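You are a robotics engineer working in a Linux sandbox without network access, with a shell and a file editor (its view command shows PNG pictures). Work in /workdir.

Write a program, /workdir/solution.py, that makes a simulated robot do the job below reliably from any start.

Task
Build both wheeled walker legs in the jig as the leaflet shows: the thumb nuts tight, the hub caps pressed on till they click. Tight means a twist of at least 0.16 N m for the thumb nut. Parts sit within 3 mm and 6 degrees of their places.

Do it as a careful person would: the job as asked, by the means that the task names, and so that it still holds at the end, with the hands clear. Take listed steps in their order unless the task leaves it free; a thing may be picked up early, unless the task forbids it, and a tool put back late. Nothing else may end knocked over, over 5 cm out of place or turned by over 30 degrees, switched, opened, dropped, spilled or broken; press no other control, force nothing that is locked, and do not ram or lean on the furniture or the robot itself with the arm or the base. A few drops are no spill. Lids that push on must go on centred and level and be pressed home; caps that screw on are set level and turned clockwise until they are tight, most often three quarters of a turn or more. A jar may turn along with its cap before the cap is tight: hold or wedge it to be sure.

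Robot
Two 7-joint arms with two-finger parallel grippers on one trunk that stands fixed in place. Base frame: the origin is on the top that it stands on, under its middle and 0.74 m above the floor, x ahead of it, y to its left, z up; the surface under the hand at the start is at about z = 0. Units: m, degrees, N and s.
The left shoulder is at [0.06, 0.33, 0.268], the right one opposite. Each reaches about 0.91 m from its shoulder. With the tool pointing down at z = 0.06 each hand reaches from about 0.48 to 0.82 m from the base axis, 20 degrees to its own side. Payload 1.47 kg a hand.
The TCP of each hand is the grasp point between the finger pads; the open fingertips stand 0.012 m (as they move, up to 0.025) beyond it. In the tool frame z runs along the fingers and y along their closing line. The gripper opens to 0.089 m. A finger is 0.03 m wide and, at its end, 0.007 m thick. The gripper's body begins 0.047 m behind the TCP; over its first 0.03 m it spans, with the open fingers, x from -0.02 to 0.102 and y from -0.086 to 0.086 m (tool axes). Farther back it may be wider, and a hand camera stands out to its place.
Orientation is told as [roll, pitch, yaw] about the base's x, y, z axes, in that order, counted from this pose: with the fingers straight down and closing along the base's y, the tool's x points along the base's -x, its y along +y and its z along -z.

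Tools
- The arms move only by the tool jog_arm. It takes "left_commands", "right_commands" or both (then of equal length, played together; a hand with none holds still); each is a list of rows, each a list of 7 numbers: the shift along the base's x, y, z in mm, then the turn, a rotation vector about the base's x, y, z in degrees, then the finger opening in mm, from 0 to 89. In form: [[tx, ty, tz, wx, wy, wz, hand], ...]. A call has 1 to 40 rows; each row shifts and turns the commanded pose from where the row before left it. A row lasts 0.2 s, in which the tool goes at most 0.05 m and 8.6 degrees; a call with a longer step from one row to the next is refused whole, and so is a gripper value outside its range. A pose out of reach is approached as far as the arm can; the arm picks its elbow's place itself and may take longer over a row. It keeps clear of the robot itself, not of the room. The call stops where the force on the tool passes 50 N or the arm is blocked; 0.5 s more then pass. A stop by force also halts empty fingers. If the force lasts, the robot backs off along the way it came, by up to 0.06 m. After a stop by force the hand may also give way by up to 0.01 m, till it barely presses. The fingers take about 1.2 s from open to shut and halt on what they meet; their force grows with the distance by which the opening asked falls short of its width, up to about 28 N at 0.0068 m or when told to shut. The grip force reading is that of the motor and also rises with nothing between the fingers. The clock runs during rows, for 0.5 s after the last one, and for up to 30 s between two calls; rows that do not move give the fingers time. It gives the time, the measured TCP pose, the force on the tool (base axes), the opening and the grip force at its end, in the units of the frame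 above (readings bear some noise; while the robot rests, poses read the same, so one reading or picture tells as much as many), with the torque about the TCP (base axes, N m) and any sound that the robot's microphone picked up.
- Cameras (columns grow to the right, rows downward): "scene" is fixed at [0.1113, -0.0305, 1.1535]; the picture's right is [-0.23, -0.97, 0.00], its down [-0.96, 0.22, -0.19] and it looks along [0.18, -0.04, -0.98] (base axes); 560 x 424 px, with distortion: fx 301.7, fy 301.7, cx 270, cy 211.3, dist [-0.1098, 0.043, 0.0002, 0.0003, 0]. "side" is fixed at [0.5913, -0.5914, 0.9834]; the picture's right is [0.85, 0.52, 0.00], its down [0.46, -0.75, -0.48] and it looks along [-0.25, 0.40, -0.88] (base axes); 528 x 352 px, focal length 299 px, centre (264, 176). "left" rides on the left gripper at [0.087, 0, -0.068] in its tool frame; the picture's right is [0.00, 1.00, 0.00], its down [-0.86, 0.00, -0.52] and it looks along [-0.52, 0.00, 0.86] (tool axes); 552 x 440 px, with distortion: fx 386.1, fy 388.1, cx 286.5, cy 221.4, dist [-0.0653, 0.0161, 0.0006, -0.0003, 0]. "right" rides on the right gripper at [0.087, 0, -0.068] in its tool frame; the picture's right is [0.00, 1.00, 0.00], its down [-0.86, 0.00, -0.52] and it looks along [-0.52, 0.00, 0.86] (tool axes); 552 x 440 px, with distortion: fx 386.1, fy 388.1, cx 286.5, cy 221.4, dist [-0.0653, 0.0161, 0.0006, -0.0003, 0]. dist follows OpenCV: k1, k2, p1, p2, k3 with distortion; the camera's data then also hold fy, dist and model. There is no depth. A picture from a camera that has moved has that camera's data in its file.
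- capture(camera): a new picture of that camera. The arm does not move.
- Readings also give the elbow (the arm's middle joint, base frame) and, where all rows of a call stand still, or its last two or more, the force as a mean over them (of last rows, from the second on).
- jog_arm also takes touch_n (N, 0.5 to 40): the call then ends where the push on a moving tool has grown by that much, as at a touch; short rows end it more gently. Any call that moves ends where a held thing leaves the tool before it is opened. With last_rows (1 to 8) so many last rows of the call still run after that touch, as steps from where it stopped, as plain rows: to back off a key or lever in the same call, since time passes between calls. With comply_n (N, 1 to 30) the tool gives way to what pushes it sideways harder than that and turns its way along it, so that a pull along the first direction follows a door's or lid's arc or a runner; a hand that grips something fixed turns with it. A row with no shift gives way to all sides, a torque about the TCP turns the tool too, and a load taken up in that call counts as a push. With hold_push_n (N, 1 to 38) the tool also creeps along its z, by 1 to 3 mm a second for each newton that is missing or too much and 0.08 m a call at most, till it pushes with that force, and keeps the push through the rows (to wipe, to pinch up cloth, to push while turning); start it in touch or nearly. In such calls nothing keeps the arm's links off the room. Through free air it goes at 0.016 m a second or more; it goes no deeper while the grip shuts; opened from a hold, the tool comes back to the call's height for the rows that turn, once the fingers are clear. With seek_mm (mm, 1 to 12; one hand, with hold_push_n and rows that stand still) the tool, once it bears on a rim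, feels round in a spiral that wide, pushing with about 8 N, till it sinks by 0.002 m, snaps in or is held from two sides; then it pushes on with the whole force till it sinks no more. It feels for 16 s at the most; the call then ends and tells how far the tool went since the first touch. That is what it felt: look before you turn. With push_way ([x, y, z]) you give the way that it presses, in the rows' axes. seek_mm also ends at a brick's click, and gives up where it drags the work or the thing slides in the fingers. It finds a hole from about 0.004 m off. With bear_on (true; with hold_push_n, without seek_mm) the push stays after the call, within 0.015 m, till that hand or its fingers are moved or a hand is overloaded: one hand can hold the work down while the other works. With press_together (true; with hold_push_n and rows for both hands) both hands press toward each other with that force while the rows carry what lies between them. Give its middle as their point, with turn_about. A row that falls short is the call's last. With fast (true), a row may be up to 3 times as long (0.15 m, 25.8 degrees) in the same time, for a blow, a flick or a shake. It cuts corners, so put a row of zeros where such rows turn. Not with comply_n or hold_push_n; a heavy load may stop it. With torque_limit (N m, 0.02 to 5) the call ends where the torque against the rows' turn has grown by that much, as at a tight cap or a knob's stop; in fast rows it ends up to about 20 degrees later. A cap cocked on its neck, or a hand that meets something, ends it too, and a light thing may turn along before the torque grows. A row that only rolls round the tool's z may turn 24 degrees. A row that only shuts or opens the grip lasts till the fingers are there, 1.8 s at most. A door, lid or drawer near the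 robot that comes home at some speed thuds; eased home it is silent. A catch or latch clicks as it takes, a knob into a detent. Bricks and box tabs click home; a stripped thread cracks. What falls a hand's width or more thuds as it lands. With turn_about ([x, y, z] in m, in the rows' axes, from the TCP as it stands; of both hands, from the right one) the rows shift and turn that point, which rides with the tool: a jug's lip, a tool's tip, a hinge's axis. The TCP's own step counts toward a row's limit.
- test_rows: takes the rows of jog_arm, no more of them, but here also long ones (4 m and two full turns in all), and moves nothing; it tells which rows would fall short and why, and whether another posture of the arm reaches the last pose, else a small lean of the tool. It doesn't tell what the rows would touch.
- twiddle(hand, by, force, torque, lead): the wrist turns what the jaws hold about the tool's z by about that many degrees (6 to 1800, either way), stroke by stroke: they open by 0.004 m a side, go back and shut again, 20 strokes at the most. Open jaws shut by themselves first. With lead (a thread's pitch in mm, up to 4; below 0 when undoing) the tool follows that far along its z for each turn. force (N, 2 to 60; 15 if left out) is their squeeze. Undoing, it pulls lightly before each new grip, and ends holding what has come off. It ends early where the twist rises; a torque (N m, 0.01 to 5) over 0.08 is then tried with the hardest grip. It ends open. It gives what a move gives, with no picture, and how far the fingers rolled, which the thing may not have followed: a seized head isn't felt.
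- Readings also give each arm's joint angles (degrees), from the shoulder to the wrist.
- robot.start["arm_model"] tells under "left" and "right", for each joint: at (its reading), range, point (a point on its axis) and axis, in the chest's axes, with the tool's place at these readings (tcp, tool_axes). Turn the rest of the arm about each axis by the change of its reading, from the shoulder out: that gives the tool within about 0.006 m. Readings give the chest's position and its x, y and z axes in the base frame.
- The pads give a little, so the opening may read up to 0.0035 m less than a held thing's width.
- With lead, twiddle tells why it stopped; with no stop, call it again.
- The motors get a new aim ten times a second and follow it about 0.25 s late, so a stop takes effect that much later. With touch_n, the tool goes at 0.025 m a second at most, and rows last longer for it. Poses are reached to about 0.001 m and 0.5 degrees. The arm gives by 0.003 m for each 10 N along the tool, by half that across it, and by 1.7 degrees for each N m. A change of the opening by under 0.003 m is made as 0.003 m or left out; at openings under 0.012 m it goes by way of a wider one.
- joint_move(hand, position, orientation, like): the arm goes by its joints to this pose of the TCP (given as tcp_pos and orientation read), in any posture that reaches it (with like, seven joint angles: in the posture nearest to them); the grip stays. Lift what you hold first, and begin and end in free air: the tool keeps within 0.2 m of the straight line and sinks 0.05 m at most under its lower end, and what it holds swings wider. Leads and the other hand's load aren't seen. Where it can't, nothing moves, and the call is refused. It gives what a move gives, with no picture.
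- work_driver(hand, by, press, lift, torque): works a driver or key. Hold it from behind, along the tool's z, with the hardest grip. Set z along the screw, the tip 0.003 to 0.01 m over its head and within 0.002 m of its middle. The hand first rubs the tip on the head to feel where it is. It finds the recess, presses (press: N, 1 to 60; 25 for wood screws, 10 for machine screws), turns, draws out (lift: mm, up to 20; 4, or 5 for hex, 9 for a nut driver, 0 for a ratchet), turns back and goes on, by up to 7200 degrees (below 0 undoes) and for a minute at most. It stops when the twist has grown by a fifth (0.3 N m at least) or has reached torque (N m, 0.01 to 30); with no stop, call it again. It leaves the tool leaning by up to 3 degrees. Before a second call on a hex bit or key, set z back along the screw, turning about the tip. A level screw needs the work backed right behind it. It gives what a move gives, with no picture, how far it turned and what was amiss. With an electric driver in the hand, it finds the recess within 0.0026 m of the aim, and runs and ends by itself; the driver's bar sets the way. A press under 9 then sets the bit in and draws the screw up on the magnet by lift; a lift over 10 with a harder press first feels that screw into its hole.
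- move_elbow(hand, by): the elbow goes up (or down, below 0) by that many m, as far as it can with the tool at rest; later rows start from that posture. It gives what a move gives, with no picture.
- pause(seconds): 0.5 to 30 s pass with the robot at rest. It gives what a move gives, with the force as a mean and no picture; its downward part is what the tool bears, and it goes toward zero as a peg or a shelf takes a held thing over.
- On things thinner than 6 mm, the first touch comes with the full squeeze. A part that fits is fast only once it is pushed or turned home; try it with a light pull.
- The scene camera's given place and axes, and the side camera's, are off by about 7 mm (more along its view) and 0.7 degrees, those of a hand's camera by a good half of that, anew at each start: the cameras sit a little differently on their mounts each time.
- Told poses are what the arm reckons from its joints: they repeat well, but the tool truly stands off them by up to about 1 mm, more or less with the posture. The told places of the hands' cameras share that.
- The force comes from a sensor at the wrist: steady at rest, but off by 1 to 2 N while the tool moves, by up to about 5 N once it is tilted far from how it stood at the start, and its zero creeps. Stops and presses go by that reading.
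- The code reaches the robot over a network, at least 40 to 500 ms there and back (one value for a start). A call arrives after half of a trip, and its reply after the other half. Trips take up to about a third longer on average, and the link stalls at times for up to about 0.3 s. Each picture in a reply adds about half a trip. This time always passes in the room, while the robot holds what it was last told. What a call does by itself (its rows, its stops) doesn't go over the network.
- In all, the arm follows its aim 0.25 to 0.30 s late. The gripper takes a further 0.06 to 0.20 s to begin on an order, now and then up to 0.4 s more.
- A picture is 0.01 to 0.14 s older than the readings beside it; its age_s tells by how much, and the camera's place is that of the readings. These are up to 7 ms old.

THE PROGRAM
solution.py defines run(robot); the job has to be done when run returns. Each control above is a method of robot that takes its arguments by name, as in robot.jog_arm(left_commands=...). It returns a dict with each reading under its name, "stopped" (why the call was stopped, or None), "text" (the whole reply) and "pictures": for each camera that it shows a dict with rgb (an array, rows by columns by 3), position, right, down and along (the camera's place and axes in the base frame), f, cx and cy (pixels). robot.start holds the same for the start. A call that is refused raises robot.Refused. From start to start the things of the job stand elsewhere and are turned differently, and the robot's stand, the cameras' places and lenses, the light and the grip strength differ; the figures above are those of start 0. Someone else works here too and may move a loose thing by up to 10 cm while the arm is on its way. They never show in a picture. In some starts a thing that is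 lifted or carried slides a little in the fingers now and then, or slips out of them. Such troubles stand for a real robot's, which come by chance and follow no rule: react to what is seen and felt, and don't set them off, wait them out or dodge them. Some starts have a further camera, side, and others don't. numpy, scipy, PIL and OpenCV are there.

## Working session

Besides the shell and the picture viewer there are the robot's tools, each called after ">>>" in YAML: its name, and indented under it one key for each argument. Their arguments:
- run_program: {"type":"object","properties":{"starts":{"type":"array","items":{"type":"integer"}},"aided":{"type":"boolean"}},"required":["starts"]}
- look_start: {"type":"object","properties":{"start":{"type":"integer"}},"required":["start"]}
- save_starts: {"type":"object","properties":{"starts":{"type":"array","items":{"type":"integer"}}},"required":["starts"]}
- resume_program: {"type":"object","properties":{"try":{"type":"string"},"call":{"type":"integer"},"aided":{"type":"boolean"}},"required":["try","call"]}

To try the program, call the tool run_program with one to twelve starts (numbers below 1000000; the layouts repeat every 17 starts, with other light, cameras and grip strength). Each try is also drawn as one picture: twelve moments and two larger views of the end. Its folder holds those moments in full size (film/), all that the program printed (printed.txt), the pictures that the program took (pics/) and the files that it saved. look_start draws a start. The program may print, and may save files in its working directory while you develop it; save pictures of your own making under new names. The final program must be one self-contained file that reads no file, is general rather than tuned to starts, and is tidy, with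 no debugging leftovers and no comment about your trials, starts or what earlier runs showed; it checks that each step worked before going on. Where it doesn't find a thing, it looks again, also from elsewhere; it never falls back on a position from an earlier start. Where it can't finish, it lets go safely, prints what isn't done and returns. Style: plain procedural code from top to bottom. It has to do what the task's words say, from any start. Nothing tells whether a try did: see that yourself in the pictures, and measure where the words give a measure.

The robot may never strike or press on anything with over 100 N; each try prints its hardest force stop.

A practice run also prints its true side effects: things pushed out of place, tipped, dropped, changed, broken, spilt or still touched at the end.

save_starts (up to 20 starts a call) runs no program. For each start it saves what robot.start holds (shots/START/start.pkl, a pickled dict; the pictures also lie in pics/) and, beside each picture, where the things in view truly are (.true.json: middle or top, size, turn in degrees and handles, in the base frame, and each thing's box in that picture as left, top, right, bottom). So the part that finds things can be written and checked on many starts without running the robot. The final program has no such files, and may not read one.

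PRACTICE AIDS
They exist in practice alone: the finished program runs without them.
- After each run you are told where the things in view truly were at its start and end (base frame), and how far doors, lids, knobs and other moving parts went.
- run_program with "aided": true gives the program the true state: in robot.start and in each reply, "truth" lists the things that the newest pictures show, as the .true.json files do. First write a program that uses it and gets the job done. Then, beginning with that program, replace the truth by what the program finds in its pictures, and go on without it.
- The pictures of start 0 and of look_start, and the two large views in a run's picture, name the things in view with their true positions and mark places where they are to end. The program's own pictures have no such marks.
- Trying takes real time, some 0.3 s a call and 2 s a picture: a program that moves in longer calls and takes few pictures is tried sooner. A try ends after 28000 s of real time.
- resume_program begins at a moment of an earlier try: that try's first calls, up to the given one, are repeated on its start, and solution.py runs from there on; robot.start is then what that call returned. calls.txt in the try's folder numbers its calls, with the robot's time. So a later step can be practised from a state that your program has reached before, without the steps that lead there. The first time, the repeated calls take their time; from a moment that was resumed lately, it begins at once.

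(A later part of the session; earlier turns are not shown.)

```bash
cd /workdir; cat src/a_head.py src/b_arm.py
```

```text
"""Builds two wheeled walker legs in their jig.

The order is the leaflet's, two of each: leg, spacer, bearing, wheel, bearing,
thumb nut, hub cap. Lengths are in metres and angles in degrees unless noted.
"""
from types import SimpleNamespace

import cv2
import numpy as np
from scipy.sparse.csgraph import dijkstra
from scipy.spatial.transform import Rotation

HANDS = ("left", "right")
OTHER = {"left": "right", "right": "left"}
SIDE = {"left": 1.0, "right": -1.0}
UP = np.array([0.0, 0.0, 1.0])
DOWN = np.diag([-1.0, 1.0, -1.0])
STILL = np.zeros(3)
HOVER = 0.185

# The jig and a leg, each about its middle, with x pointing away from the axle.
PLATE = np.array([0.1504, 0.1095, 0.012])
POCKET_Y = 0.072
AXLE_X, AXLE_TOP = -0.115, 0.090
HOLES_X = np.arange(5) * 0.025 - 0.015
PEG_PITCH, PEG_SEAT = 0.058, 0.020

# The table's edges, from the middle of the jig, which is screwed to it; walls stand at all but the near one.
TABLE_NEAR, TABLE_FAR, TABLE_SIDE = -0.44, 0.40, 0.632

# How many there are, radius, height, width at the grip, and how far over its foot the fingertips take it.
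PARTS = {
    "leg": SimpleNamespace(count=2, radius=0.016, height=0.028, width=0.0254, hold=0.005),
    "spacer": SimpleNamespace(count=2, radius=0.008, height=0.012, width=0.016, hold=0.003),
    "bearing": SimpleNamespace(count=4, radius=0.011, height=0.007, width=0.022, hold=0.0012),
    "wheel": SimpleNamespace(count=2, radius=0.0625, height=0.036, width=0.046, hold=0.023),
    "nut": SimpleNamespace(count=2, radius=0.013, height=0.0126, width=0.026, hold=0.0035),
    "cap": SimpleNamespace(count=2, radius=0.023, height=0.026, width=0.046, hold=0.008),
    "board": SimpleNamespace(count=2, radius=0.0275, height=0.012),
}

# The leaflet's steps, each with the height at which the part's foot ends.
STEPS = [("leg", 0.012), ("spacer", 0.040), ("bearing", 0.052), ("wheel", 0.053),
         ("bearing", 0.083), ("nut", 0.090), ("cap", 0.083)]

# What is known of the robot and the room; filled in by run().
world = SimpleNamespace()


class Thing(SimpleNamespace):
    """A record that equals only itself."""
    __eq__, __ne__, __hash__ = object.__eq__, object.__ne__, object.__hash__


class Stuck(Exception):
    """The job cannot go on."""


class Dropped(Exception):
    """The held part has left the fingers."""


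def spin(degrees):
    """The matrix of a turn about the vertical."""
    c, s = np.cos(np.radians(degrees)), np.sin(np.radians(degrees))
    return np.array([[c, -s, 0], [s, c, 0], [0, 0, 1]])


def turn(vector):
    """The matrix of a rotation vector in radians."""
    return Rotation.from_rotvec(vector).as_matrix()


def wrap(degrees):
    return (degrees + 180.0) % 360.0 - 180.0


def apart(a, b):
    """The distance between two points as seen from above."""
    return float(np.hypot(a[0] - b[0], a[1] - b[1]))


def at_height(p, z):
    return np.array([p[0], p[1], z])


def new_thing(kind, p, yaw=0.0):
    """A thing on the table: p is the middle of its foot."""
    return Thing(kind=kind, p=np.array(p, float), yaw=float(yaw), built=False)


def on_thing(thing, points):
    """Points given in a thing's own axes, in the base frame."""
    return np.asarray(points, float) @ spin(thing.yaw).T + thing.p


def seen_from(thing, points):
    """Points given in the base frame, in a thing's own axes."""
    return (np.asarray(points, float) - thing.p) @ spin(thing.yaw)


# ---------------------------------------------------------------- the arms' shape

SHOULDER = {hand: np.array([0.06, 0.33 * SIDE[hand], 0.268]) for hand in HANDS}
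SIGNS = {"left": np.array([-1.0, 1, -1, 1, -1, 1, -1]), "right": np.ones(7)}
LINK_STEP = np.array([[0, 0, 0], [0, 0, 0], [0, 0, 0.293], [0.0525, 0, 0],
                      [-0.0775, 0, 0.3425], [0, 0, 0], [-0.076, 0, 0.097]])
LOW = np.array([-175.0, -116, -175, -3, -175, -95, -175])
HIGH = np.array([175.0, 118, 175, 181, 175, 178, 175])

# Link, two ends and radius, for the right arm; the left one is its mirror image.
CAPSULES = [
    (0, (0, 0, -0.24), (0, 0, -0.06), 0.064), (0, (0, -0.012, 0), (0, 0, 0), 0.060),
    (1, (0, 0.078, 0), (0, 0.072, 0.13), 0.054), (1, (0, 0, 0.13), (0, 0, 0.23), 0.056),
    (2, (0, 0, -0.06), (0.0525, 0.025, 0), 0.054),
    (3, (0, 0.025, 0), (0, -0.074, 0), 0.052), (3, (0, -0.074, 0), (-0.0775, -0.068, 0.085), 0.050),
    (3, (-0.0775, 0, 0.085), (-0.0775, 0, 0.18), 0.050),
    (4, (0, -0.02, -0.14), (0, -0.062, -0.07), 0.034), (4, (0, -0.062, -0.07), (0, -0.06, 0), 0.034),
    (5, (0, -0.05, 0), (0, 0.018, 0), 0.046), (5, (0, 0.01, 0), (-0.076, 0, -0.015), 0.046),
    (5, (-0.076, 0, -0.015), (-0.076, 0, 0.11), 0.044),
]
# The mast of the overhead camera, between the arms.
MAST = [((0, 0, 0.02), (0, 0, 0.05), 0.050), ((0.01, 0, 0.097), (-0.085, 0, 0.097), 0.034),
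        ((0.03, -0.014, 0.098), (0.064, -0.014, 0.098), 0.011), ((0.03, 0.014, 0.098), (0.064, 0.014, 0.098), 0.011),
        ((0, 0, 0.10), (-0.17, 0, 0.76), 0.028), ((-0.12, -0.04, 0.81), (-0.12, 0.04, 0.81), 0.065)]


def chain(a, b, radius):
    """Balls (x, y, z, radius) that fill a capsule."""
    a, b = np.array(a, float), np.array(b, float)
    count = 2 + int(np.linalg.norm(b - a) / (0.8 * radius))
    return [(*(a + (b - a) * t), radius) for t in np.linspace(0, 1, count)]


LINK_BALLS = np.array([(link, *ball) for link, *capsule in CAPSULES for ball in chain(*capsule)])
MAST_BALLS = np.array([ball for capsule in MAST for ball in chain(*capsule)])


def tip_depth(opening):
    """How far the fingertips stand beyond the TCP."""
    return float(np.interp(opening, [0, 0.008, 0.018, 0.036, 0.046, 0.060, 0.075, 0.089],
                           [0.0242, 0.0249, 0.0253, 0.0245, 0.0233, 0.0210, 0.0173, 0.0121]))


def gripper_balls(opening):
    """The fingers, the gripper's body and its camera as balls in the tool frame."""
    tip, half = tip_depth(opening), opening / 2
    balls = [(0.093, 0, -0.085, 0.026), (0.095, 0, -0.105, 0.024), (0.055, 0, -0.11, 0.020),
             (-0.045, 0, -0.11, 0.034)]
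    for s in (-1, 1):
        balls += [(x, s * (half + 0.0035), tip - back, 0.0045)
                  for x in (-0.011, 0, 0.011) for back in (0.0045, 0.013)]
        balls += [(x, s * (half + 0.006), tip - back, 0.009) for x in (-0.007, 0.007) for back in (0.026, 0.040)]
        balls += [(0, s * (half + 0.016), tip - 0.056, 0.018), (0, s * (0.040 + 0.3 * opening), -0.062, 0.021),
                  (0, s * 0.02, -0.071, 0.024), (0, s * 0.045, -0.09, 0.025), (0, s * 0.02, -0.11, 0.040)]
    return np.array(balls)


def link_frames(hand, joints):
    """Origins and axes of the seven links and the tool, for each row of joint angles."""
    q = np.radians(np.atleast_2d(joints)) * SIGNS[hand]
    p, R = np.tile(SHOULDER[hand], (len(q), 1)), np.tile(np.eye(3), (len(q), 1, 1))
    origins, axes = np.empty((len(q), 8, 3)), np.empty((len(q), 8, 3, 3))
    for i in range(7):
        p = p + R @ LINK_STEP[i]
        c, s = np.cos(q[:, i, None]), np.sin(q[:, i, None])
        x, y, z = R[:, :, 0], R[:, :, 1], R[:, :, 2]
        R = np.stack([c * x - s * z, y, s * x + c * z] if i % 2 else [c * x + s * y, c * y - s * x, z], 2)
        origins[:, i], axes[:, i] = p, R
    origins[:, 7], axes[:, 7] = p + 0.1498 * R[:, :, 2], R * [-1, -1, 1]
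    return origins, axes


def jacobian(hand, origins, axes):
    pivots = np.stack([axes[:, i, :, 1 if i % 2 else 2] for i in range(7)], 1) * SIGNS[hand][:, None]
    return np.concatenate([np.cross(pivots, origins[:, 7:] - origins[:, :7]), 0.25 * pivots], 2).transpose(0, 2, 1)


def solve_joints(hand, p, R, seeds, rounds=25):
    """Joint angles for tool poses, each near its seed, and which of them were found."""
    q = np.array(np.atleast_2d(seeds), float)
    for k in range(rounds + 1):
        origins, axes = link_frames(hand, q)
        twist = Rotation.from_matrix(R @ axes[:, 7].transpose(0, 2, 1)).as_rotvec()
        error = np.hstack([p - origins[:, 7], 0.25 * twist])
        size = np.linalg.norm(error, axis=1)
        if k == rounds or size.max() < 1e-5:
            break
        J = jacobian(hand, origins, axes)
        damping = (1e-6 + 0.05 * size[:, None, None] ** 2) * np.eye(6)
        step = J.transpose(0, 2, 1) @ np.linalg.solve(J @ J.transpose(0, 2, 1) + damping, error[:, :, None])
        q += np.degrees(step[:, :, 0])
        q[:, ::2] = wrap(q[:, ::2])
        q[:, 1::2] = np.clip(q[:, 1::2], LOW[1::2], HIGH[1::2])
    return q, (size < 3e-4) & (q >= LOW).all(1) & (q <= HIGH).all(1)


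def part_balls(kind):
    """A part as balls in its own axes."""
    if kind == "leg":
        return np.array(chain((-0.12, 0, 0.014), (0.12, 0, 0.014), 0.018)
                        + chain((AXLE_X, 0, 0.04), (AXLE_X, 0, 0.085), 0.008))
    if kind == "wheel":
        return np.array([(*p, 0.016) for p in circle(0.0465, 0.016, 16)] + [(0, 0, 0.02, 0.02)])
    return np.array([(0, 0, PARTS[kind].height / 2, PARTS[kind].radius)])


def laden(hand):
    return world.grip is not None and world.grip.hand == hand


def arm_balls(hand, joints, with_load=True):
    """Centres, radii and link numbers of the balls that cover an arm and what it holds."""
    origins, axes = link_frames(hand, joints)
    tool = gripper_balls(world.opening[hand])
    if with_load and laden(hand):
        load = part_balls(world.grip.thing.kind)
        tool = np.vstack([tool, np.c_[load[:, :3] @ world.grip.axes.T + world.grip.at, load[:, 3]]])
    link = np.r_[LINK_BALLS[:, 0], np.full(len(tool), 7)].astype(int)
    local = np.vstack([LINK_BALLS[:, 1:4] * [1, SIGNS[hand][0], 1], tool[:, :3]])
    centres = origins[:, link] + np.einsum("nbij,bj->nbi", axes[:, link], local)
    return centres, np.r_[LINK_BALLS[:, 4], tool[:, 3]], link


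# ---------------------------------------------------------------- keeping clear

def ball_gap(centres, radii, others, other_radii):
    """For each set of balls, the least gap to the other balls."""
    a, b = centres.astype(np.float32), others.astype(np.float32)
    square = (a * a).sum(-1)[..., :, None] + (b * b).sum(-1)[..., None, :] - 2 * a @ np.swapaxes(b, -1, -2)
    return ((np.sqrt(np.maximum(square, 0)) - other_radii.astype(np.float32)).min(-1) - radii).min(-1)


def room_gap(centres, radii):
    """For each set of balls, the least gap to the walls, the leaflet and the mast."""
    gap = np.minimum(TABLE_SIDE - np.abs(centres[..., 1] - world.jig.p[1]), TABLE_FAR + world.jig.p[0] - centres[..., 0])
    x, y, z = np.moveaxis(seen_from(world.leaflet, centres), -1, 0)
    over, beside = np.maximum(0.5 * z - 0.866 * x, z - 0.27), np.abs(y) - world.leaflet.half_width
    leaflet = np.hypot(np.maximum(over, 0), np.maximum(beside, 0)) + np.minimum(np.maximum(over, beside), 0)
    gap = (np.minimum(gap, leaflet) - radii).min(-1)
    return np.minimum(gap, ball_gap(centres, radii, MAST_BALLS[:, :3], MAST_BALLS[:, 3]))


def footprints(things):
    """Rows of x, y, yaw, half length, half width, corner radius and top for what stands on the table."""
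    jig = world.jig
    rows = [(*jig.p[:2], jig.yaw, *PLATE[:2], 0, PLATE[2])]
    rows += [(*on_thing(jig, (x, y, 0))[:2], jig.yaw, 0.024, 0.028, 0, 0.026)
             for x in (-0.123, 0.123) for y in (-POCKET_Y, POCKET_Y)]
    for thing in things:
        x, y, z = thing.p
        if thing.kind == "board":
            rows.append((x, y, thing.yaw, 0.085, 0.0275, 0, 0.012))
            rows += [(*on_thing(thing, (k * PEG_PITCH, 0, 0))[:2], 0, 0, 0, 0.004, 0.026) for k in (-1, 0, 1)]
        elif thing.kind == "leg":
            rows.append((x, y, thing.yaw, 0.135, 0.016, 0, z + 0.028))
            rows.append((*on_thing(thing, (AXLE_X, 0, 0))[:2], 0, 0, 0, 0.004, z + AXLE_TOP))
        else:
            rows.append((x, y, 0, 0, 0, PARTS[thing.kind].radius, z + PARTS[thing.kind].height))
    return np.array(rows)


def table_gap(centres, radii, prints):
    """For each set of balls, the least gap to the footprints."""
    dx, dy = centres[..., 0, None] - prints[:, 0], centres[..., 1, None] - prints[:, 1]
    c, s = np.cos(np.radians(prints[:, 2])), np.sin(np.radians(prints[:, 2]))
    u, v = np.abs(c * dx + s * dy) - prints[:, 3], np.abs(c * dy - s * dx) - prints[:, 4]
    aside = np.hypot(np.maximum(u, 0), np.maximum(v, 0)) + np.minimum(np.maximum(u, v), 0) - prints[:, 5]
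    over = centres[..., 2, None] - prints[:, 6]
    gap = np.hypot(np.maximum(aside, 0), np.maximum(over, 0)) + np.minimum(np.maximum(aside, over), 0)
    return (gap.min(-1) - radii).min(-1)


def arm_gap(hand, joints, others=(), aloft=False):
    """For each posture, the least gap to the room, to itself and to the other arm in the given postures.

    With aloft its load counts too, and the whole hand has to stay above all that stands on the table.
    """
    centres, radii, link = arm_balls(hand, joints, with_load=aloft)
    moving = np.arange(len(link)) > np.flatnonzero(link == 0)[-3]
    gap = room_gap(centres[:, moving], radii[moving])
    for near, far in ((link <= 1, link >= 4), (link == 2, link >= 5), ((link == 3) | (link == 4), link == 7)):
        own = ball_gap(centres[:, near], radii[near], centres[:, far], radii[far])
        gap = np.minimum(gap, 2 * own + 0.012)
    high = (link >= 2) & ((link < 5) | aloft)
    gap = np.minimum(gap, (centres[:, high, 2] - radii[high]).min(1) - 0.108)
    theirs, their_radii, their_link = arm_balls(OTHER[hand], others if len(others) else np.zeros(7))
    fixed = (their_link == 0) | (len(others) > 0)
    for posture in theirs:
        gap = np.minimum(gap, ball_gap(centres, radii, posture[fixed], their_radii[fixed]))
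    return gap


# ---------------------------------------------------------------- readings and straight moves

def tool_axes(yaw, tilt=0.0):
    """Tool axes with the fingers down, tilted about their closing line and then turned."""
    return Rotation.from_euler("yz", [tilt, yaw], degrees=True).as_matrix() @ DOWN


def tcp(hand):
    return np.array(world.now[hand + "_tcp_pos"], float)


def axes_of(hand):
    return Rotation.from_euler("xyz", world.now[hand + "_orientation"], degrees=True).as_matrix() @ DOWN


def joints_of(hand):
    return np.array(world.now[hand + "_joint angles"], float)


def width_of(hand):
    return float(world.now[hand + "_gripper_width"])


def force_on(hand):
    return np.array(world.now[hand + "_wrist_force"], float)


def holds(hand, kind):
    return -0.004 < width_of(hand) - PARTS[kind].width < 0.003


def call(name, **arguments):
    """Makes a call of the robot, keeps its readings and sees that what is held is still there."""
    world.now = getattr(world.robot, name)(**arguments)
    world.heard += world.now["text"].lower()
    if world.grip and ("left the tool" in str(world.now["stopped"]) or not holds(world.grip.hand, world.grip.thing.kind)):
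        raise Dropped
    return world.now


def jog(hand, rows, **options):
    """Plays rows of (shift, turn) or (shift, turn, opening); tells why it stopped, if it did."""
    commands = []
    for shift, twist, *opening in rows:
        if opening:
            world.opening[hand] = opening[0]
        commands.append([float(v) for v in (*shift * 1000, *twist, world.opening[hand] * 1000)])
    return call("jog_arm", **{hand + "_commands": commands}, **options)["stopped"]


def rolls(degrees):
    """Rows that turn the tool clockwise about the vertical."""
    count = int(np.ceil(abs(degrees) / 23))
    return [(STILL, -UP * degrees / count) for _ in range(count)]


def twist_to(hand, R):
    return Rotation.from_matrix(R @ axes_of(hand).T).as_rotvec(degrees=True)


def move_by(hand, shift, twist, step, **options):
    count = int(np.clip(np.ceil(max(np.linalg.norm(shift) / step, np.linalg.norm(twist) / 6)), 1, 40))
    return jog(hand, [(shift / count, twist / count)] * count, **options)


def glide(hand, p, R=None, step=0.025, **options):
    """Moves the tool along a straight line."""
    return move_by(hand, p - tcp(hand), STILL if R is None else twist_to(hand, R), step, **options)


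def lower(hand, z, step, force):
    """Lowers the tool until it meets something; tells whether it got down to z."""
    return not glide(hand, at_height(tcp(hand), z), step=step, touch_n=force)


def set_fingers(hand, opening):
    world.opening[hand] = float(np.clip(opening, 0, 0.089))
    if abs(width_of(hand) - world.opening[hand]) > 0.0015:
        jog(hand, [(STILL, STILL)])


def rise(hand, z=HOVER):
    if tcp(hand)[2] < z - 0.001:
        glide(hand, at_height(tcp(hand), z))


# ---------------------------------------------------------------- choosing postures and ways

def slack_of(joints, wrist_room=16):
    """For each posture, how far it is from the joints' limits; the last joint needs more room."""
    return (np.minimum(joints - LOW, HIGH - joints) - np.eye(7)[6] * wrist_room).min(1)


def choose_posture(hand, poses, top=None, rolling=0, backing=0.0):
    """The best of the tool poses (position, axes, penalty), and the joint angles to reach it with.

    With top, the arm is to come straight down on the pose from that height, and the angles are those up there.
    The tool is to have room to roll by so many degrees either way, and to back away from its camera by so much.
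    """
    places, turns, penalties = (np.array(column) for column in zip(*poses))
    now, rng = joints_of(hand), world.rng
    pick = rng.integers(len(poses), size=420)
    seeds = rng.uniform(LOW, HIGH, (len(pick), 7))
    seeds[:300] = now + rng.normal(size=(300, 7)) * [35, 20, 35, 20, 35, 20, 100]
    seeds[150:300, 4] += 180 * rng.integers(2, size=150)
    best = None
    for spread in (14.0, 6.0, 0.0):
        q, found = solve_joints(hand, places[pick], turns[pick], seeds)
        q, pick = q[found], pick[found]
        if not len(q):
            break
        passed, smooth = [q], np.ones(len(q), bool)
        lift = UP * np.maximum((top or 0) - places[pick, 2:], 0)
        back = -backing * turns[pick, :, 0]
        for shift in [0.3 * lift] + [0.68 * lift + back] * (backing > 0) + [0.65 * lift, lift] if top else ():
            q, found = solve_joints(hand, places[pick] + shift, turns[pick], q, 6)
            smooth &= found & (np.abs(q - passed[-1]).max(1) < 35)
            passed.append(q)
        rolled = [passed[0] + np.eye(7)[6] * angle for angle in (-30, 30) if rolling]
        gap = np.min([arm_gap(hand, posture) for posture in passed + rolled], 0)
        slack = np.min([slack_of(posture, 16 + min(rolling, 90)) for posture in passed], 0)
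        ease = np.min([np.linalg.svd(jacobian(hand, *link_frames(hand, posture)), compute_uv=False)[:, -1]
                       for posture in passed], 0)
        cost = (penalties[pick] + (np.abs(q - now) * [1, 1, 1, 0.5, 0.7, 0.5, 0.2]).sum(1) / 150
                + 8 * np.clip(1 - gap / 0.055, 0, None) ** 2 + 3 * np.clip(1 - slack / 20, 0, None) ** 2
                + 4 * np.clip(1 - ease / 0.09, 0, None) ** 2 + 3 * (q[:, 5] < 0) + (q[:, 2] / 80) ** 2)
        fits = smooth & (gap > 0.012) & (slack > 4) & (ease > 0.02) & (arm_gap(hand, q, aloft=True) > 0.006)
        for barred in world.barred[hand]:
            fits &= np.abs(q - barred)[:, :5].max(1) > 30
        order = np.argsort(cost + 50 * ~fits)[:12]
        if fits[order[0]] and (best is None or cost[order[0]] < best.cost):
            k = order[0]
            best = SimpleNamespace(hand=hand, cost=cost[k], joints=q[k], p=places[pick[k]], R=turns[pick[k]],
                                   backing=backing)
        parents = rng.choice(order, 110)
        seeds = q[parents] + rng.normal(size=(110, 7)) * spread
        pick = np.where(rng.random(110) < 0.3, rng.integers(len(poses), size=110), pick[parents])
    return best


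def between(a, b):
    return np.linspace(a, b, 2 + int(np.abs(b - a).max() / 3))


def find_way(hand, goal, others):
    """Postures that lead from the present one to the goal, with straight joint moves between them."""
    start = joints_of(hand)
    ends = arm_gap(hand, [start, goal], others, aloft=True)
    lean = 110 if not laden(hand) else 40 if start[5] * goal[5] > 0 and abs(start[4] - goal[4]) < 150 else 90
    upright = min(np.cos(np.radians(lean)), -link_frames(hand, [start, goal])[1][:, 7, 2, 2].max() - 0.05)

    def free(q, margin):
        from_ends = np.stack([np.abs(q - end).max(1) for end in (start, goal)], 1)
        needed = np.minimum(margin, (ends - 0.003 + from_ends * 0.0004).min(1))
        return (arm_gap(hand, q, others, aloft=True) > needed) & (-link_frames(hand, q)[1][:, 7, 2, 2] > upright)

    if free(between(start, goal), 0.028).all():
        return [start, goal]
    for margin, spread in ((0.028, 25), (0.022, 45), (0.014, 70)):
        nodes = start + world.rng.random((700, 1)) * (goal - start)
        nodes += world.rng.normal(size=(700, 7)) * spread * world.rng.uniform(0.3, 1.2, (700, 1))
        origins, axes = link_frames(hand, nodes[:350])
        yaws = np.degrees(np.arctan2(-axes[:, 7, 1, 0], -axes[:, 7, 0, 0]))
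        places = np.maximum(origins[:, 7], [-1, -1, HOVER + 0.02])
        nodes[:350] = solve_joints(hand, places, np.array([tool_axes(yaw) for yaw in yaws]), nodes[:350], 10)[0]
        nodes = nodes[((nodes > LOW + 5) & (nodes < HIGH - 5)).all(1)]
        nodes = np.vstack([start, goal, nodes[free(nodes, margin + 0.006)][:160]])
        lengths = np.linalg.norm((nodes[:, None] - nodes) * [1, 1, 1, 0.8, 0.6, 0.6, 0.3], axis=2) + 15
        checked = set()
        for _ in range(250):
            before = dijkstra(lengths, indices=0, return_predecessors=True)[1]
            if before[1] < 0:
                break
            way = [1]
            while way[0] != 0:
                way.insert(0, before[way[0]])
            for a, b in zip(way, way[1:]):
                if (a, b) not in checked and not free(between(nodes[a], nodes[b]), margin).all():
                    lengths[a, b] = lengths[b, a] = 0
                    break
                checked.add((a, b))
            else:
                return list(nodes[way])
    return None


def follow(hand, way):
    """Takes the arm along a way, in pieces over which the tool goes nearly straight."""
    for a, b in zip(way, way[1:]):
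        path = link_frames(hand, np.linspace(a, b, 21))[0][:, 7]
        bow = np.linalg.norm(path - np.linspace(path[0], path[-1], 21), axis=1).max()
        sag = min(path[0, 2], path[-1, 2]) - path[:, 2].min()
        for q in np.linspace(a, b, 2 + int(max(bow / 0.13, sag / 0.03)))[1:]:
            origins, axes = link_frames(hand, q)
            angles = Rotation.from_matrix(axes[0, 7] @ DOWN).as_euler("xyz", degrees=True)
            try:
                reply = call("joint_move", hand=hand, position=origins[0, 7].tolist(),
                             orientation=angles.tolist(), like=q.tolist())
            except world.robot.Refused:
                log("REFUSED", hand, np.round(q))
                return False
            if reply["stopped"] or np.abs(joints_of(hand) - q).max() > 25:
                log("OFF", hand, np.round(q), joints_of(hand), reply["stopped"])
                return False
    return True


def make_room(hand, busy):
    """Parks an arm where it is clear of the other arm's postures."""
    rng, now = world.rng, joints_of(hand)
    rise(hand)
    places = rng.uniform([0.15, 0.12, 0.22], [0.62, 0.62, 0.45], (500, 3)) * [1, SIDE[hand], 1]
    turns = np.array([tool_axes(yaw) for yaw in rng.uniform(-180, 180, 500)])
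    q, found = solve_joints(hand, places, turns, now + rng.normal(size=(500, 7)) * [40, 20, 40, 20, 30, 20, 20])
    q = q[found & ((q > LOW + 12) & (q < HIGH - 12)).all(1)]
    q = q[arm_gap(hand, q, aloft=True) > 0.03]
    centres, radii, link = arm_balls(hand, q)
    theirs, their_radii, _ = arm_balls(OTHER[hand], busy)
    moving = link > 0
    away = np.min([ball_gap(centres[:, moving], radii[moving], posture, their_radii) for posture in theirs], 0)
    cost = (np.abs(q - now)[:, :6].sum(1) / 200 + 8 * np.clip(1 - away / 0.16, 0, None) ** 2
            + 3 * np.clip(1 - arm_gap(hand, q) / 0.06, 0, None))
    for goal in q[np.argsort(cost)[:4]]:
        way = find_way(hand, goal, [joints_of(OTHER[hand])])
        if way and follow(hand, way):
            return True
    return False


def travel(plan, rolling=0):
    """Brings the arm into a planned posture, with the other arm out of its way and of a roll by so many degrees."""
    hand, other = plan.hand, OTHER[plan.hand]
    rise(hand)
    for _ in range(3):
        way = find_way(hand, plan.joints, ())
        if way is None:
            break
        below = solve_joints(hand, plan.p, plan.R, plan.joints)[0]
        busy = np.vstack([between(a, b)[::4] for a, b in zip(way, way[1:])]
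                         + [below + np.eye(7)[6] * angle for angle in range(-rolling, rolling, 30)] + [plan.joints, below])
        centres, radii, _ = arm_balls(hand, busy)
        theirs, their_radii, link = arm_balls(other, joints_of(other))
        if ball_gap(centres, radii, theirs[0, link > 0], their_radii[link > 0]).min() < 0.07:
            make_room(other, busy)
        way = find_way(hand, plan.joints, [joints_of(other)])
        if way and arm_gap(hand, busy[-2:], [joints_of(other)]).min() > 0.008 and follow(hand, way):
            return True
    world.barred[hand].append(plan.joints)
    return False
```

```bash
cd /workdir; cat src/c_vision.py src/d_find.py
```

```text
# ---------------------------------------------------------------- pictures

CAMERA_AT = np.array([0.0866, 0.0, -0.068])
CAMERA_AXES = np.array([[0, -0.8562, -0.5166], [1, 0, 0], [0, -0.5166, 0.8562]])
CAMERA_AXES /= np.linalg.norm(CAMERA_AXES, axis=0)

# Weights on the logarithms of red, green and blue.
RED, YELLOW, BLUE = np.array([1.0, -1, 0]), np.array([0.5, 0.5, -1]), np.array([-1.0, 0, 1])
PINK, BRIGHT, WHITE = np.array([0.5, -1, 0.5]), np.ones(3) / 3, np.array([0.0, 0, 1])


def circle(radius, z, count=40):
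    a = np.arange(count) * 2 * np.pi / count
    return np.c_[radius * np.cos(a), radius * np.sin(a), np.full(count, z)]


def lathe(*rings):
    return np.vstack([circle(radius, z) for radius, z in rings])


def box(x0, x1, y0, y1, z0, z1):
    return np.array([[x, y, z] for x in (x0, x1) for y in (y0, y1) for z in (z0, z1)], float)


def jig_blocks():
    """The corners of the twelve red blocks, each with its lead-in towards the leg."""
    def block(inner, sign, a, b, order):
        profile = [(0, 0.012), (0.0108, 0.012), (0.0108, 0.0258), (0.0028, 0.0258), (0, 0.0219)]
        return np.array([[inner + sign * u, w, z] for u, z in profile for w in (a, b)])[:, order]

    blocks = []
    for y in (-POCKET_Y, POCKET_Y):
        for s in (-1, 1):
            blocks.append(block(y + s * 0.0169, s, -0.1296, -0.0999, [1, 0, 2]))
            blocks.append(block(y + s * 0.0149, s, 0.1113, 0.1329, [1, 0, 2]))
        blocks.append(block(-0.1357, -1, y - 0.0119, y + 0.0119, [0, 1, 2]))
        blocks.append(block(0.1360, 1, y - 0.0098, y + 0.0098, [0, 1, 2]))
    return blocks


# Each look is a list of convex shapes, with the tint that is stronger inside than outside.
LOOKS = {
    "jig": [(box(-PLATE[0], PLATE[0], -PLATE[1], PLATE[1], 0, PLATE[2]), -BLUE)] + [(b, RED) for b in jig_blocks()],
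    "leg": [(circle(0.0034, 0.0266, 16) + [x, 0, 0], -BRIGHT) for x in HOLES_X],
    "spacer": [(lathe((0.0079, 0), (0.0079, 0.012)), None), (circle(0.0045, 0.012), -BRIGHT)],
    "bearing": [(circle(0.0093, 0.007), RED), (circle(0.0064, 0.007), -RED)],
    "wheel": [(circle(0.0506, 0.0248, 80), -BRIGHT), (circle(0.005, 0.0305), -BRIGHT)],
    "nut": [(lathe((0.0128, 0.003), (0.0128, 0.0126)), YELLOW), (circle(0.0041, 0.0126), -BRIGHT)],
    "cap": [(lathe((0.023, 0), (0.0229, 0.0224), (0.0219, 0.024)), BLUE)],
    "board": [(box(-0.085, 0.085, -0.0275, 0.0275, 0, 0.012), -BLUE)],
    "leaflet": [(np.array([[x, y, z] for x, z in ((0, 0.004), (0.150, 0.265)) for y in (-0.21, 0.21)]), BRIGHT)],
}


def project(view, points):
    """The pixels of points in the base frame."""
    local = (np.asarray(points) - view.p) @ view.R
    depth = np.maximum(local[..., 2], 1e-3)
    x, y, k = np.clip(local[..., 0] / depth, -3, 3), np.clip(local[..., 1] / depth, -3, 3), view.dist
    r2 = x * x + y * y
    gain = 1 + r2 * (k[0] + r2 * k[1])
    return view.centre + view.focal * np.stack([x * gain + 2 * k[2] * x * y + k[3] * (r2 + 2 * x * x),
                                                y * gain + k[2] * (r2 + 2 * y * y) + 2 * k[3] * x * y], -1)


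def pixels(image, uv, outside=0.0):
    uv = np.asarray(uv, np.float32)
    grid = uv if uv.ndim == 3 else uv.reshape(1, -1, 2)
    values = cv2.remap(image, grid[..., 0], grid[..., 1], cv2.INTER_LINEAR, borderValue=(outside,) * 3)
    return values if uv.ndim == 3 else values[0]


def mounted(view, mount):
    """The view with its camera placed on the tool by the given correction."""
    return SimpleNamespace(**{**vars(view), "p": view.tool_p + view.tool_R @ (CAMERA_AT + mount[:3]),
                              "R": view.tool_R @ CAMERA_AXES @ turn(mount[3:])})


def robot_mask(view, hand):
    """1 where the robot does not stand in the picture's way."""
    clear = np.ones(view.rgb.shape[:2], np.uint8)
    clear[:3], clear[-3:], clear[:, :3], clear[:, -3:] = 0, 0, 0, 0
    balls = [MAST_BALLS[(np.linalg.norm(MAST_BALLS[:, :3] - view.p, axis=1) > 0.2) | (hand in HANDS)]]
    for arm in HANDS:
        centres, radii, link = arm_balls(arm, joints_of(arm), with_load=False)
        balls.append(np.c_[centres[0], radii][(link < 5) | (arm != hand)])
    sphere = lathe((0.55, -0.9), (0.9, -0.55), (1.05, 0), (0.9, 0.55), (0.55, 0.9))[::3]
    shapes = [ball[:3] + sphere * ball[3] for ball in np.vstack(balls)]
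    if hand in HANDS:
        half, tip = width_of(hand) / 2, tip_depth(width_of(hand))
        for s in (-1, 1):
            for reach, front, back in ((0.009, 0.002, -0.02), (0.015, -0.016, -0.045), (0.04, -0.034, -0.06)):
                finger = box(-0.0175, 0.0175, s * (half - 0.002), s * (half + reach), tip + back, tip + front)
                shapes.append(finger @ view.tool_R.T + view.tool_p)
    for shape in shapes:
        shape = shape[(shape - view.p) @ view.R[:, 2] > 0.02]
        if len(shape) > 3:
            cv2.fillConvexPoly(clear, cv2.convexHull(project(view, shape).round().astype(np.int32)), 0)
    return clear.astype(np.float32)


def make_view(picture, camera):
    """A picture with its camera's place, taken at the present readings."""
    axes = Rotation.from_matrix(np.array([picture["right"], picture["down"], picture["along"]], float).T)
    view = SimpleNamespace(
        rgb=cv2.GaussianBlur(np.asarray(picture["rgb"], np.float32), (0, 0), 0.6), camera=camera,
        p=np.array(picture["position"], float), R=axes.as_matrix(),
        focal=np.array([picture["f"], picture.get("fy", picture["f"])]),
        centre=np.array([picture["cx"], picture["cy"]]), dist=np.array(picture.get("dist", np.zeros(5))))
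    if camera in HANDS:
        view.tool_p, view.tool_R = tcp(camera), view.R @ CAMERA_AXES.T
        view = mounted(view, world.mount[camera])
    view.clear = robot_mask(view, camera)
    return view


def look(hand):
    call("pause", seconds=0.5)
    return make_view(world.robot.capture(camera=hand)["pictures"][hand], hand)


# ---------------------------------------------------------------- fitting outlines to edges

def outline(view, corners):
    """Points along a convex shape's outline, as weights on its corners, and their outward normals."""
    uv = project(view, corners)
    first = cv2.convexHull(uv.astype(np.float32), returnPoints=False)[:, 0]
    second = np.roll(first, -1)
    sides = uv[second] - uv[first]
    lengths = np.linalg.norm(sides, axis=1) + 1e-9
    ends = np.cumsum(lengths)
    along = np.linspace(0, ends[-1], int(np.clip(ends[-1] / 2.5, 16, 120)), endpoint=False)
    side = np.minimum(np.searchsorted(ends, along, "right"), len(first) - 1)
    share = ((ends[side] - along) / lengths[side])[:, None]
    pick = np.eye(len(corners))
    weights = share * pick[first[side]] + (1 - share) * pick[second[side]]
    return weights, np.c_[sides[side, 1], -sides[side, 0]] / lengths[side, None]


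def find_edges(view, uv, normals, tint, reach):
    """Where the tint falls off along each normal, in pixels; by how much; and whether that is in view."""
    steps = np.arange(-reach - 2, reach + 2.01, 0.5)
    line = uv[:, None] + steps[:, None] * normals[:, None]
    rgb = pixels(view.rgb, line)
    log = np.log(rgb + 4)
    fall = log[:, 2:-6] - log[:, 6:-2]
    fall = np.linalg.norm(fall, axis=2) if tint is None else fall @ tint
    best = np.argmax(fall * (1 - 0.4 * (steps[4:-4] / reach) ** 2), 1)
    rows = np.arange(len(uv))
    across = rgb[rows[:, None], best[:, None] + np.arange(9)]
    jump = across[:, 0] - across[:, -1]
    inside = np.einsum("nkc,nc->nk", across - across[:, -1:], jump) / (np.sum(jump * jump, 1)[:, None] + 1e-6)
    offsets = steps[best] + 0.5 * (np.clip(inside, 0, 1).sum(1) - 0.5)
    return offsets, fall[rows, best], pixels(view.clear, line).min(1) > 0.99


def fit(scene, start, spread, reaches):
    """Fits numbers so that the shapes which scene(numbers) lists as (view, corners, tint) lie on their edges.

    Gives the numbers, and for each shape the share of its outline that is in view and the share found there.
    """
    start, spread = np.array(start, float), np.array(spread, float)
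    x = start.copy()
    for reach in reaches:
        marks, in_view = [], []
        for view, corners, tint in scene(x):
            weights, normals = outline(view, corners)
            uv = project(view, weights @ corners)
            offsets, strength, seen = find_edges(view, uv, normals, tint, reach)
            keep = seen & (strength > 0.07)
            marks.append((weights[keep], normals[keep], (uv + offsets[:, None] * normals)[keep]))
            in_view.append((seen.mean(), max(seen.sum(), 1)))

        def misses(numbers):
            return [np.sum((project(view, weights @ corners) - edges) * normals, 1) if len(edges) else np.zeros(0)
                    for (view, corners, _), (weights, normals, edges) in zip(scene(numbers), marks)]

        miss = np.concatenate(misses(x))
        slopes = np.array([np.concatenate(misses(x + 1e-3 * nudge)) - miss for nudge in np.diag(spread)]).T * 1e3
        step = np.zeros(len(x))
        for _ in range(6):
            trust = 4 / (1 + ((miss + slopes @ step) / (0.22 * reach)) ** 2)
            step = -np.linalg.solve(slopes.T @ (slopes * trust[:, None]) + np.eye(len(x)),
                                    slopes.T @ (trust * miss) + (x - start) / spread)
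        x = x + spread * step
    found = [np.sum(np.abs(miss) < 0.9) / count for miss, (_, count) in zip(misses(x), in_view)]
    return x, np.array([share for share, _ in in_view]), np.array(found)


def refine(views, thing, shapes=None, reaches=(8, 4, 2.5, 2), rise_spread=1e-6):
    """The thing fitted to the views, with the share of its outline that was found as its match."""
    shapes = LOOKS[thing.kind] if shapes is None else shapes

    def scene(x):
        placed = [(corners @ spin(x[3]).T + x[:3], tint) for corners, tint in shapes]
        return [(view, corners, tint) for view in views for corners, tint in placed]

    turned = thing.kind in ("jig", "leg", "board", "leaflet")
    x, seen, found = fit(scene, [*thing.p, thing.yaw], [0.005, 0.005, rise_spread, 3 if turned else 1e-6], reaches)
    fitted = new_thing(thing.kind, x[:3], x[3])
    fitted.seen, fitted.match = seen.mean(), float(seen @ found / max(seen.sum(), 1e-6))
    return fitted


# ---------------------------------------------------------------- spotting things in a picture

CELL = 0.0015


def ring_probes(inner, outer, tint, scale, count=12):
    return [(a[:2], b[:2], tint / scale) for a, b in zip(circle(inner, 0, count), circle(outer, 0, count))]


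def border_probes(half_x, half_y, margin, tint, scale):
    probes = []
    for s in (-1, 1):
        probes += [((x, s * (half_y - margin)), (x, s * (half_y + margin)), tint / scale)
                   for x in np.linspace(margin - half_x, half_x - margin, 6)]
        probes += [((s * (half_x - margin), y), (s * (half_x + margin), y), tint / scale)
                   for y in np.linspace(margin - half_y, half_y - margin, 4)]
    return probes


def leg_probes():
    holes = [((x, 0), (x + s * 0.009, 0), -BRIGHT / 0.5) for x in HOLES_X for s in (-1, 1)]
    return holes + [((x, s * 0.007), (x, s * 0.034), -BRIGHT / 0.3) for x in (-0.128, -0.102, 0.122) for s in (-1, 1)]


def jig_probes():
    middles = [block.mean(0)[:2] for block in jig_blocks()]
    blocks = [(m, (np.sign(m[0]) * 0.085, m[1]), RED / 0.35) for m in middles]
    return border_probes(*PLATE[:2], 0.014, -BLUE, 0.35) + 2 * blocks


# The height at which a thing is sought, its possible yaws, and pairs of points of which the first has more of a tint.
PROBES = {
    "jig": (0.020, np.arange(-16, 17, 2), jig_probes()),
    "board": (0.012, np.arange(0, 180, 5), border_probes(0.085, 0.0275, 0.009, -BLUE, 0.5)),
    "leg": (0.0266, np.arange(0, 360, 3), leg_probes()),
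    "wheel": (0.025, [0], ring_probes(0.042, 0.056, -BRIGHT, 0.5, 24)),
    "cap": (0.022, [0], ring_probes(0.015, 0.040, BLUE, 0.5)),
    "nut": (0.011, [0], ring_probes(0.009, 0.022, YELLOW, 0.5) + ring_probes(0, 0.009, -BRIGHT, 0.4, 4)),
    "bearing": (0.007, [0], ring_probes(0.0078, 0.0145, PINK, 0.15) + ring_probes(0.0078, 0.002, PINK, 0.15, 8)),
    "spacer": (0.012, [0], ring_probes(0.006, 0.014, WHITE, 0.2) + ring_probes(0.006, 0, WHITE, 0.4, 6)),
}


def in_plain_view(view, points):
    """Whether points are in the picture, near enough, not seen at a flat angle and not behind the robot."""
    rays = points - view.p
    distance = np.linalg.norm(rays, axis=-1)
    steep = (-rays[..., 2] > 0.55 * distance) & (rays @ view.R[:, 2] > 0.6 * distance)
    return steep & (pixels(view.clear, project(view, points)) > 0.99)


def spot(view, kind, foot=0.0, least=0.6, area=None):
    """Places in a picture that look like a kind of thing standing at a height, best first.

    area is the (lowest, highest) x and y of the thing's middle; else all that the camera sees is searched.
    """
    height, yaws, probes = PROBES[kind]
    margin = int(max(np.linalg.norm(point) for probe in probes for point in probe[:2]) / CELL) + 2
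    if area is None:
        coarse = np.dstack([*np.mgrid[-0.3:1.0:0.02, -1.0:1.0:0.02], np.full((65, 100), foot + height)])
        seen = coarse[in_plain_view(view, coarse)][:, :2]
        if not len(seen):
            return []
        area = seen.min(0) - 0.02, seen.max(0) + 0.02
    xs, ys = (low + CELL * np.arange(-margin, margin + (high - low) / CELL) for low, high in zip(*area))
    points = np.dstack([*np.meshgrid(xs, ys, indexing="ij"), np.full((len(xs), len(ys)), foot + height)])
    log = np.log(pixels(view.rgb, project(view, points)) + 4)
    plain = in_plain_view(view, points)
    tints = {tuple(tint): np.where(plain, log @ tint, np.nan).astype(np.float32) for _, _, tint in probes}

    def shifted(tint, point, yaw):
        i, j = margin + np.round(spin(yaw)[:2, :2] @ point / CELL).astype(int)
        return tints[tuple(tint)][i:i + len(xs) - 2 * margin, j:j + len(ys) - 2 * margin]

    best = np.zeros((len(xs) - 2 * margin, len(ys) - 2 * margin), np.float32)
    best_yaw = best.copy()
    for yaw in yaws:
        total, count = np.zeros_like(best), np.zeros_like(best)
        for inside, outside, tint in probes:
            contrast = np.clip(shifted(tint, inside, yaw) - shifted(tint, outside, yaw), -1, 1)
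            known = contrast == contrast
            np.add(total, contrast, out=total, where=known)
            count += known
        score = cv2.GaussianBlur(total / np.maximum(count, (0.4 if kind == "jig" else 0.9) * len(probes)), (0, 0), 0.7)
        best_yaw[score > best], best = yaw, np.maximum(best, score)
    things = []
    while best.max() > least and len(things) < 6:
        i, j = np.unravel_index(np.argmax(best), best.shape)
        things.append(new_thing(kind, (xs[i + margin], ys[j + margin], foot), best_yaw[i, j]))
        things[-1].score = float(best[i, j])
        cv2.circle(best, (int(j), int(i)), int(0.6 * margin), 0, -1)
    return things


def find_jig(views):
    """The jig, from the picture that shows it best."""
    area = [0.1, -0.4], [0.7, 0.4]
    seen = [(jig.score + 0.1 * (view.camera in HANDS), k, jig)
            for k, view in enumerate(views) for jig in spot(view, "jig", least=0.8, area=area)[:1]]
    if not seen:
        return None
    _, k, jig = max(seen)
    if views[k].camera in HANDS:
        jig = refine(views[k:k + 1], jig, reaches=(12, 8, 4, 2.5), rise_spread=0.006)
    return new_thing("jig", at_height(jig.p, 0), jig.yaw)


# ---------------------------------------------------------------- knowing where things lie

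def loose(kind):
    return [thing for thing in world.things if thing.kind == kind and not thing.built]


def missing(kind):
    return PARTS[kind].count - sum(thing.kind == kind for thing in world.things)


def over_jig(points, margin=0.0):
    return (np.abs(seen_from(world.jig, points)[..., :2]) < PLATE[:2] + margin).all(-1)


def on_table(points, margin=0.0):
    """Whether points lie over the table, and not over the leaflet or the robot's feet."""
    x, y, _ = np.moveaxis(points - world.jig.p, -1, 0)
    inside = (x > TABLE_NEAR + margin) & (x < TABLE_FAR - margin) & (np.abs(y) < TABLE_SIDE - margin)
    u, v, _ = np.moveaxis(seen_from(world.leaflet, points), -1, 0)
    inside &= (u < -margin) | (np.abs(v) > 0.21 + margin)
    for foot, radius in ((SHOULDER["left"], 0.06), (SHOULDER["right"], 0.06), (np.zeros(3), 0.04)):
        inside &= np.linalg.norm((points - foot)[..., :2], axis=-1) > radius + margin
    return inside


def behind_leaflet(view, points):
    """Whether the leaflet stands between the camera and points."""
    way = view.p + np.linspace(0.3, 1, 15).reshape(-1, *[1] * np.ndim(points)) * (points - view.p)
    x, y, z = np.moveaxis(seen_from(world.leaflet, way), -1, 0)
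    return ((np.abs(y) < 0.215) & (z < 0.27) & (0.5 * z < 0.866 * x + 0.005)).any(0)


def rim_of(thing, margin=0.0):
    """Points round a thing, at its top."""
    part, half = PARTS[thing.kind], {"leg": 0.12, "board": 0.06}.get(thing.kind, 0)
    ring = circle(part.radius + margin, part.height, 12)
    return on_thing(thing, ring + np.sign(ring) * [half, 0, 0])


def shows(view, thing):
    rim = rim_of(thing, 0.006)
    return in_plain_view(view, rim).all() and not behind_leaflet(view, rim).any()


def sightings(view, kind, foot, area=None):
    """The things of a kind that a hand's picture shows beyond doubt."""
    things = []
    for guess in spot(view, kind, foot, 0.72, area):
        if on_table(guess.p) and not behind_leaflet(view, guess.p):
            thing = refine([view], guess)
            if thing.match > (0.85 if kind == "leg" else 0.6) and thing.seen > 0.7:
                things.append(thing)
    return things


def support(p):
    """The height of the table, or of the jig or a board, at a place."""
    on_board = any((np.abs(seen_from(board, p)[:2]) < (0.085, 0.0275)).all() for board in loose("board"))
    return PLATE[2] if on_board or over_jig(p) else 0.0


def strays(view, kind):
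    """Small things of a kind that lie anywhere and are not known yet."""
    known = [thing.p + UP * PARTS[thing.kind].height / 2 for thing in world.things
             if thing.kind not in ("board", "leg") and (thing.built or thing.kind != "wheel")]
    found = []
    for foot in (PLATE[2], 0.0):
        for thing in sightings(view, kind, foot):
            middle = thing.p + UP * PARTS[kind].height / 2
            ray = (middle - view.p) / np.linalg.norm(middle - view.p)
            if support(thing.p) == foot and all(np.linalg.norm(np.cross(p - middle, ray)) > 0.012 for p in known):
                known.append(middle)
                found.append(thing)
    return sorted(found, key=lambda thing: -thing.match)


def notice(view, but=None):
    """Brings the list of things up to date with a hand's picture, but for the kind that the hand holds."""
    for kind in ("board", "leg", "wheel", "cap", "nut", "bearing", "spacer"):
        fresh = []
        if kind == but or (not loose(kind) and missing(kind) == 0):
            continue
        if kind in ("bearing", "spacer"):
            pegs = [on_thing(board, (k * PEG_PITCH, 0, PEG_SEAT)) for board in loose("board") for k in (-1, 0, 1)]
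            for peg in pegs:
                fresh += sightings(view, kind, PEG_SEAT, (peg[:2] - 0.008, peg[:2] + 0.008))[:1]
        else:
            fresh = [thing for thing in sightings(view, kind, 0.0) if not over_jig(thing.p)]
        for thing in loose(kind):
            if any(apart(thing.p, other.p) < 2 * PARTS[kind].radius for other in fresh):
                world.things.remove(thing)
            elif shows(view, thing):
                again = refine([view], thing)
                if again.match > 0.45:
                    thing.p, thing.yaw = again.p, again.yaw
                else:
                    world.things.remove(thing)
                    world.lost_at[kind] = thing.p
        world.things += fresh
        for thing in loose(kind)[:max(-missing(kind), 0)]:
            world.things.remove(thing)
        if kind in world.lost_at and kind not in ("board", "leg", "wheel") and missing(kind) > 0:
            world.things += strays(view, kind)[:missing(kind)]


# ---------------------------------------------------------------- looking round

def best_plan(hands, poses, **options):
    plans = [choose_posture(hand, poses, **options) for hand in hands]
    return min((plan for plan in plans if plan), key=lambda plan: plan.cost, default=None)


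def calibrate(hand):
    """Finds how the camera sits on a hand from views of the jig all round, and gives those views."""
    views = []
    set_fingers(hand, 0.089)
    for z, first in ((HOVER, 0), (0.09, 60)):
        for yaw in range(first, 360, 120):
            poses = [(on_thing(world.jig, (x, y, z)), tool_axes(yaw + more), 20 * abs(x + 0.04) + abs(more) / 15)
                     for x in (-0.04, -0.01, 0.02) for y in (-0.02, 0.02) for more in (-30, -15, 0, 15, 30)]
            plan = choose_posture(hand, poses, top=HOVER)
            if plan and travel(plan) and not glide(hand, plan.p, plan.R):
                views.append(look(hand))
    rise(hand)
    if len(views) < 3:
        raise Stuck(f"the {hand} hand cannot look at the jig")

    def scene(x):
        placed = [(corners @ spin(x[8]).T + [x[6], x[7], 0], tint) for corners, tint in LOOKS["jig"]]
        return [(moved, corners, tint) for moved in (mounted(view, x[:6]) for view in views) for corners, tint in placed]

    spread = [0.006] * 3 + [0.012] * 3 + [0.006, 0.006, 1.0]
    x, seen, found = fit(scene, [*np.zeros(6), *world.jig.p[:2], world.jig.yaw], spread, (20, 14, 9, 5, 3, 2, 2))
    if seen @ found < 0.6 * seen.sum():
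        raise Stuck(f"the {hand} camera's views do not fit the jig")
    world.mount[hand], world.jig = x[:6], new_thing("jig", (x[6], x[7], 0), x[8])
    return [mounted(view, x[:6]) for view in views]


def find_leaflet():
    """Looks at the leaflet behind the jig, which until then counts as wide enough to cover any place of it."""
    middle = on_thing(world.leaflet, (0.1, 0, 0.13))
    for _ in range(2):
        poses = []
        for p in on_thing(world.jig, world.rng.uniform([-0.15, -0.15, 0.26], [0.0, 0.15, 0.42], (60, 3))):
            x, y, z = middle - p
            tilt = 24 - np.degrees(np.arctan2(np.hypot(x, y), -z))
            poses.append((p, tool_axes(np.degrees(np.arctan2(y, x)), tilt), 10 * abs(y) + 30 * max(0.4 - np.hypot(x, z), 0)))
        plan = best_plan(HANDS, poses)
        if plan and travel(plan):
            view = look(plan.hand)
            guesses = [new_thing("leaflet", on_thing(world.jig, (x, y, 0)))
                       for x in (0.175, 0.195) for y in np.arange(-0.1, 0.11, 0.02)]
            fits = [refine([view], guess, reaches=(14, 8, 4, 2.5)) for guess in guesses]
            leaflet = max(fits, key=lambda leaflet: leaflet.match * leaflet.seen)
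            log("leaflet", sorted({(round(f.p[1], 2), round(f.match, 2), round(f.seen, 2)) for f in fits}, key=lambda r: -r[1] * r[2])[:5], [t["centre"] for t in DEV.truth if "leaflet" in t["name"]])
            rivals = [other for other in fits if apart(other.p, leaflet.p) > 0.02]
            if leaflet.match * leaflet.seen > max([0.4] + [other.match * other.seen + 0.04 for other in rivals]):
                world.leaflet, leaflet.half_width = leaflet, 0.222
                return


def survey(kinds, views, near=None, rounds=18):
    """Looks at the parts of the table that the views show least, until no thing of these kinds is missing."""
    grid = np.dstack([*np.mgrid[-0.42:0.4:0.03, -0.6:0.61:0.03], np.zeros((28, 41))]).reshape(-1, 3) + world.jig.p
    grid = grid[on_table(grid, 0.01)]
    if near is None:
        x, y, _ = (grid - world.jig.p).T
        likely = np.exp(-(x / 0.3) ** 4 - (y / 0.55) ** 4) * ~over_jig(grid) + 0.01
    else:
        likely = np.exp(-np.sum((grid - near)[:, :2] ** 2, 1) / 0.15 ** 2) + 0.02
    stands = [(at_height(p, z), tool_axes(yaw)) for p in grid[::7] for z in (0.22, 0.29) for yaw in range(0, 360, 30)]
    aims = np.array([p - R[:, 0] * 0.3 * (p[2] - 0.15) for p, R in stands])
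    covers = np.exp(-(np.sum((aims[:, None] - grid)[..., :2] ** 2, 2) / 0.15 ** 2) ** 2)
    for _ in range(rounds):
        sought = [kind for kind in kinds if missing(kind) > 0]
        if not sought:
            return
        ring = circle(0.09 if {"leg", "board", "wheel"} & set(sought) else 0.03, 0.02, 8) + grid[:, None]
        times = sum((in_plain_view(view, ring) & ~behind_leaflet(view, ring)).all(1) for view in views)
        gain = covers @ (likely * 0.1 ** times)
        gain /= gain.max()
        plan = None
        for least in (0.75, 0.45, 0.2):
            good = np.flatnonzero(gain > least)
            plan = plan or best_plan(HANDS, [(*stands[k], 8 * (1 - gain[k])) for k in good])
        if plan is None:
            return
        likely = likely * (1 - 0.5 * np.exp(-np.sum((grid - plan.p)[:, :2] ** 2, 1) / 0.12 ** 2))
        set_fingers(plan.hand, 0.089)
        if travel(plan):
            views.append(look(plan.hand))
            notice(views[-1])
```

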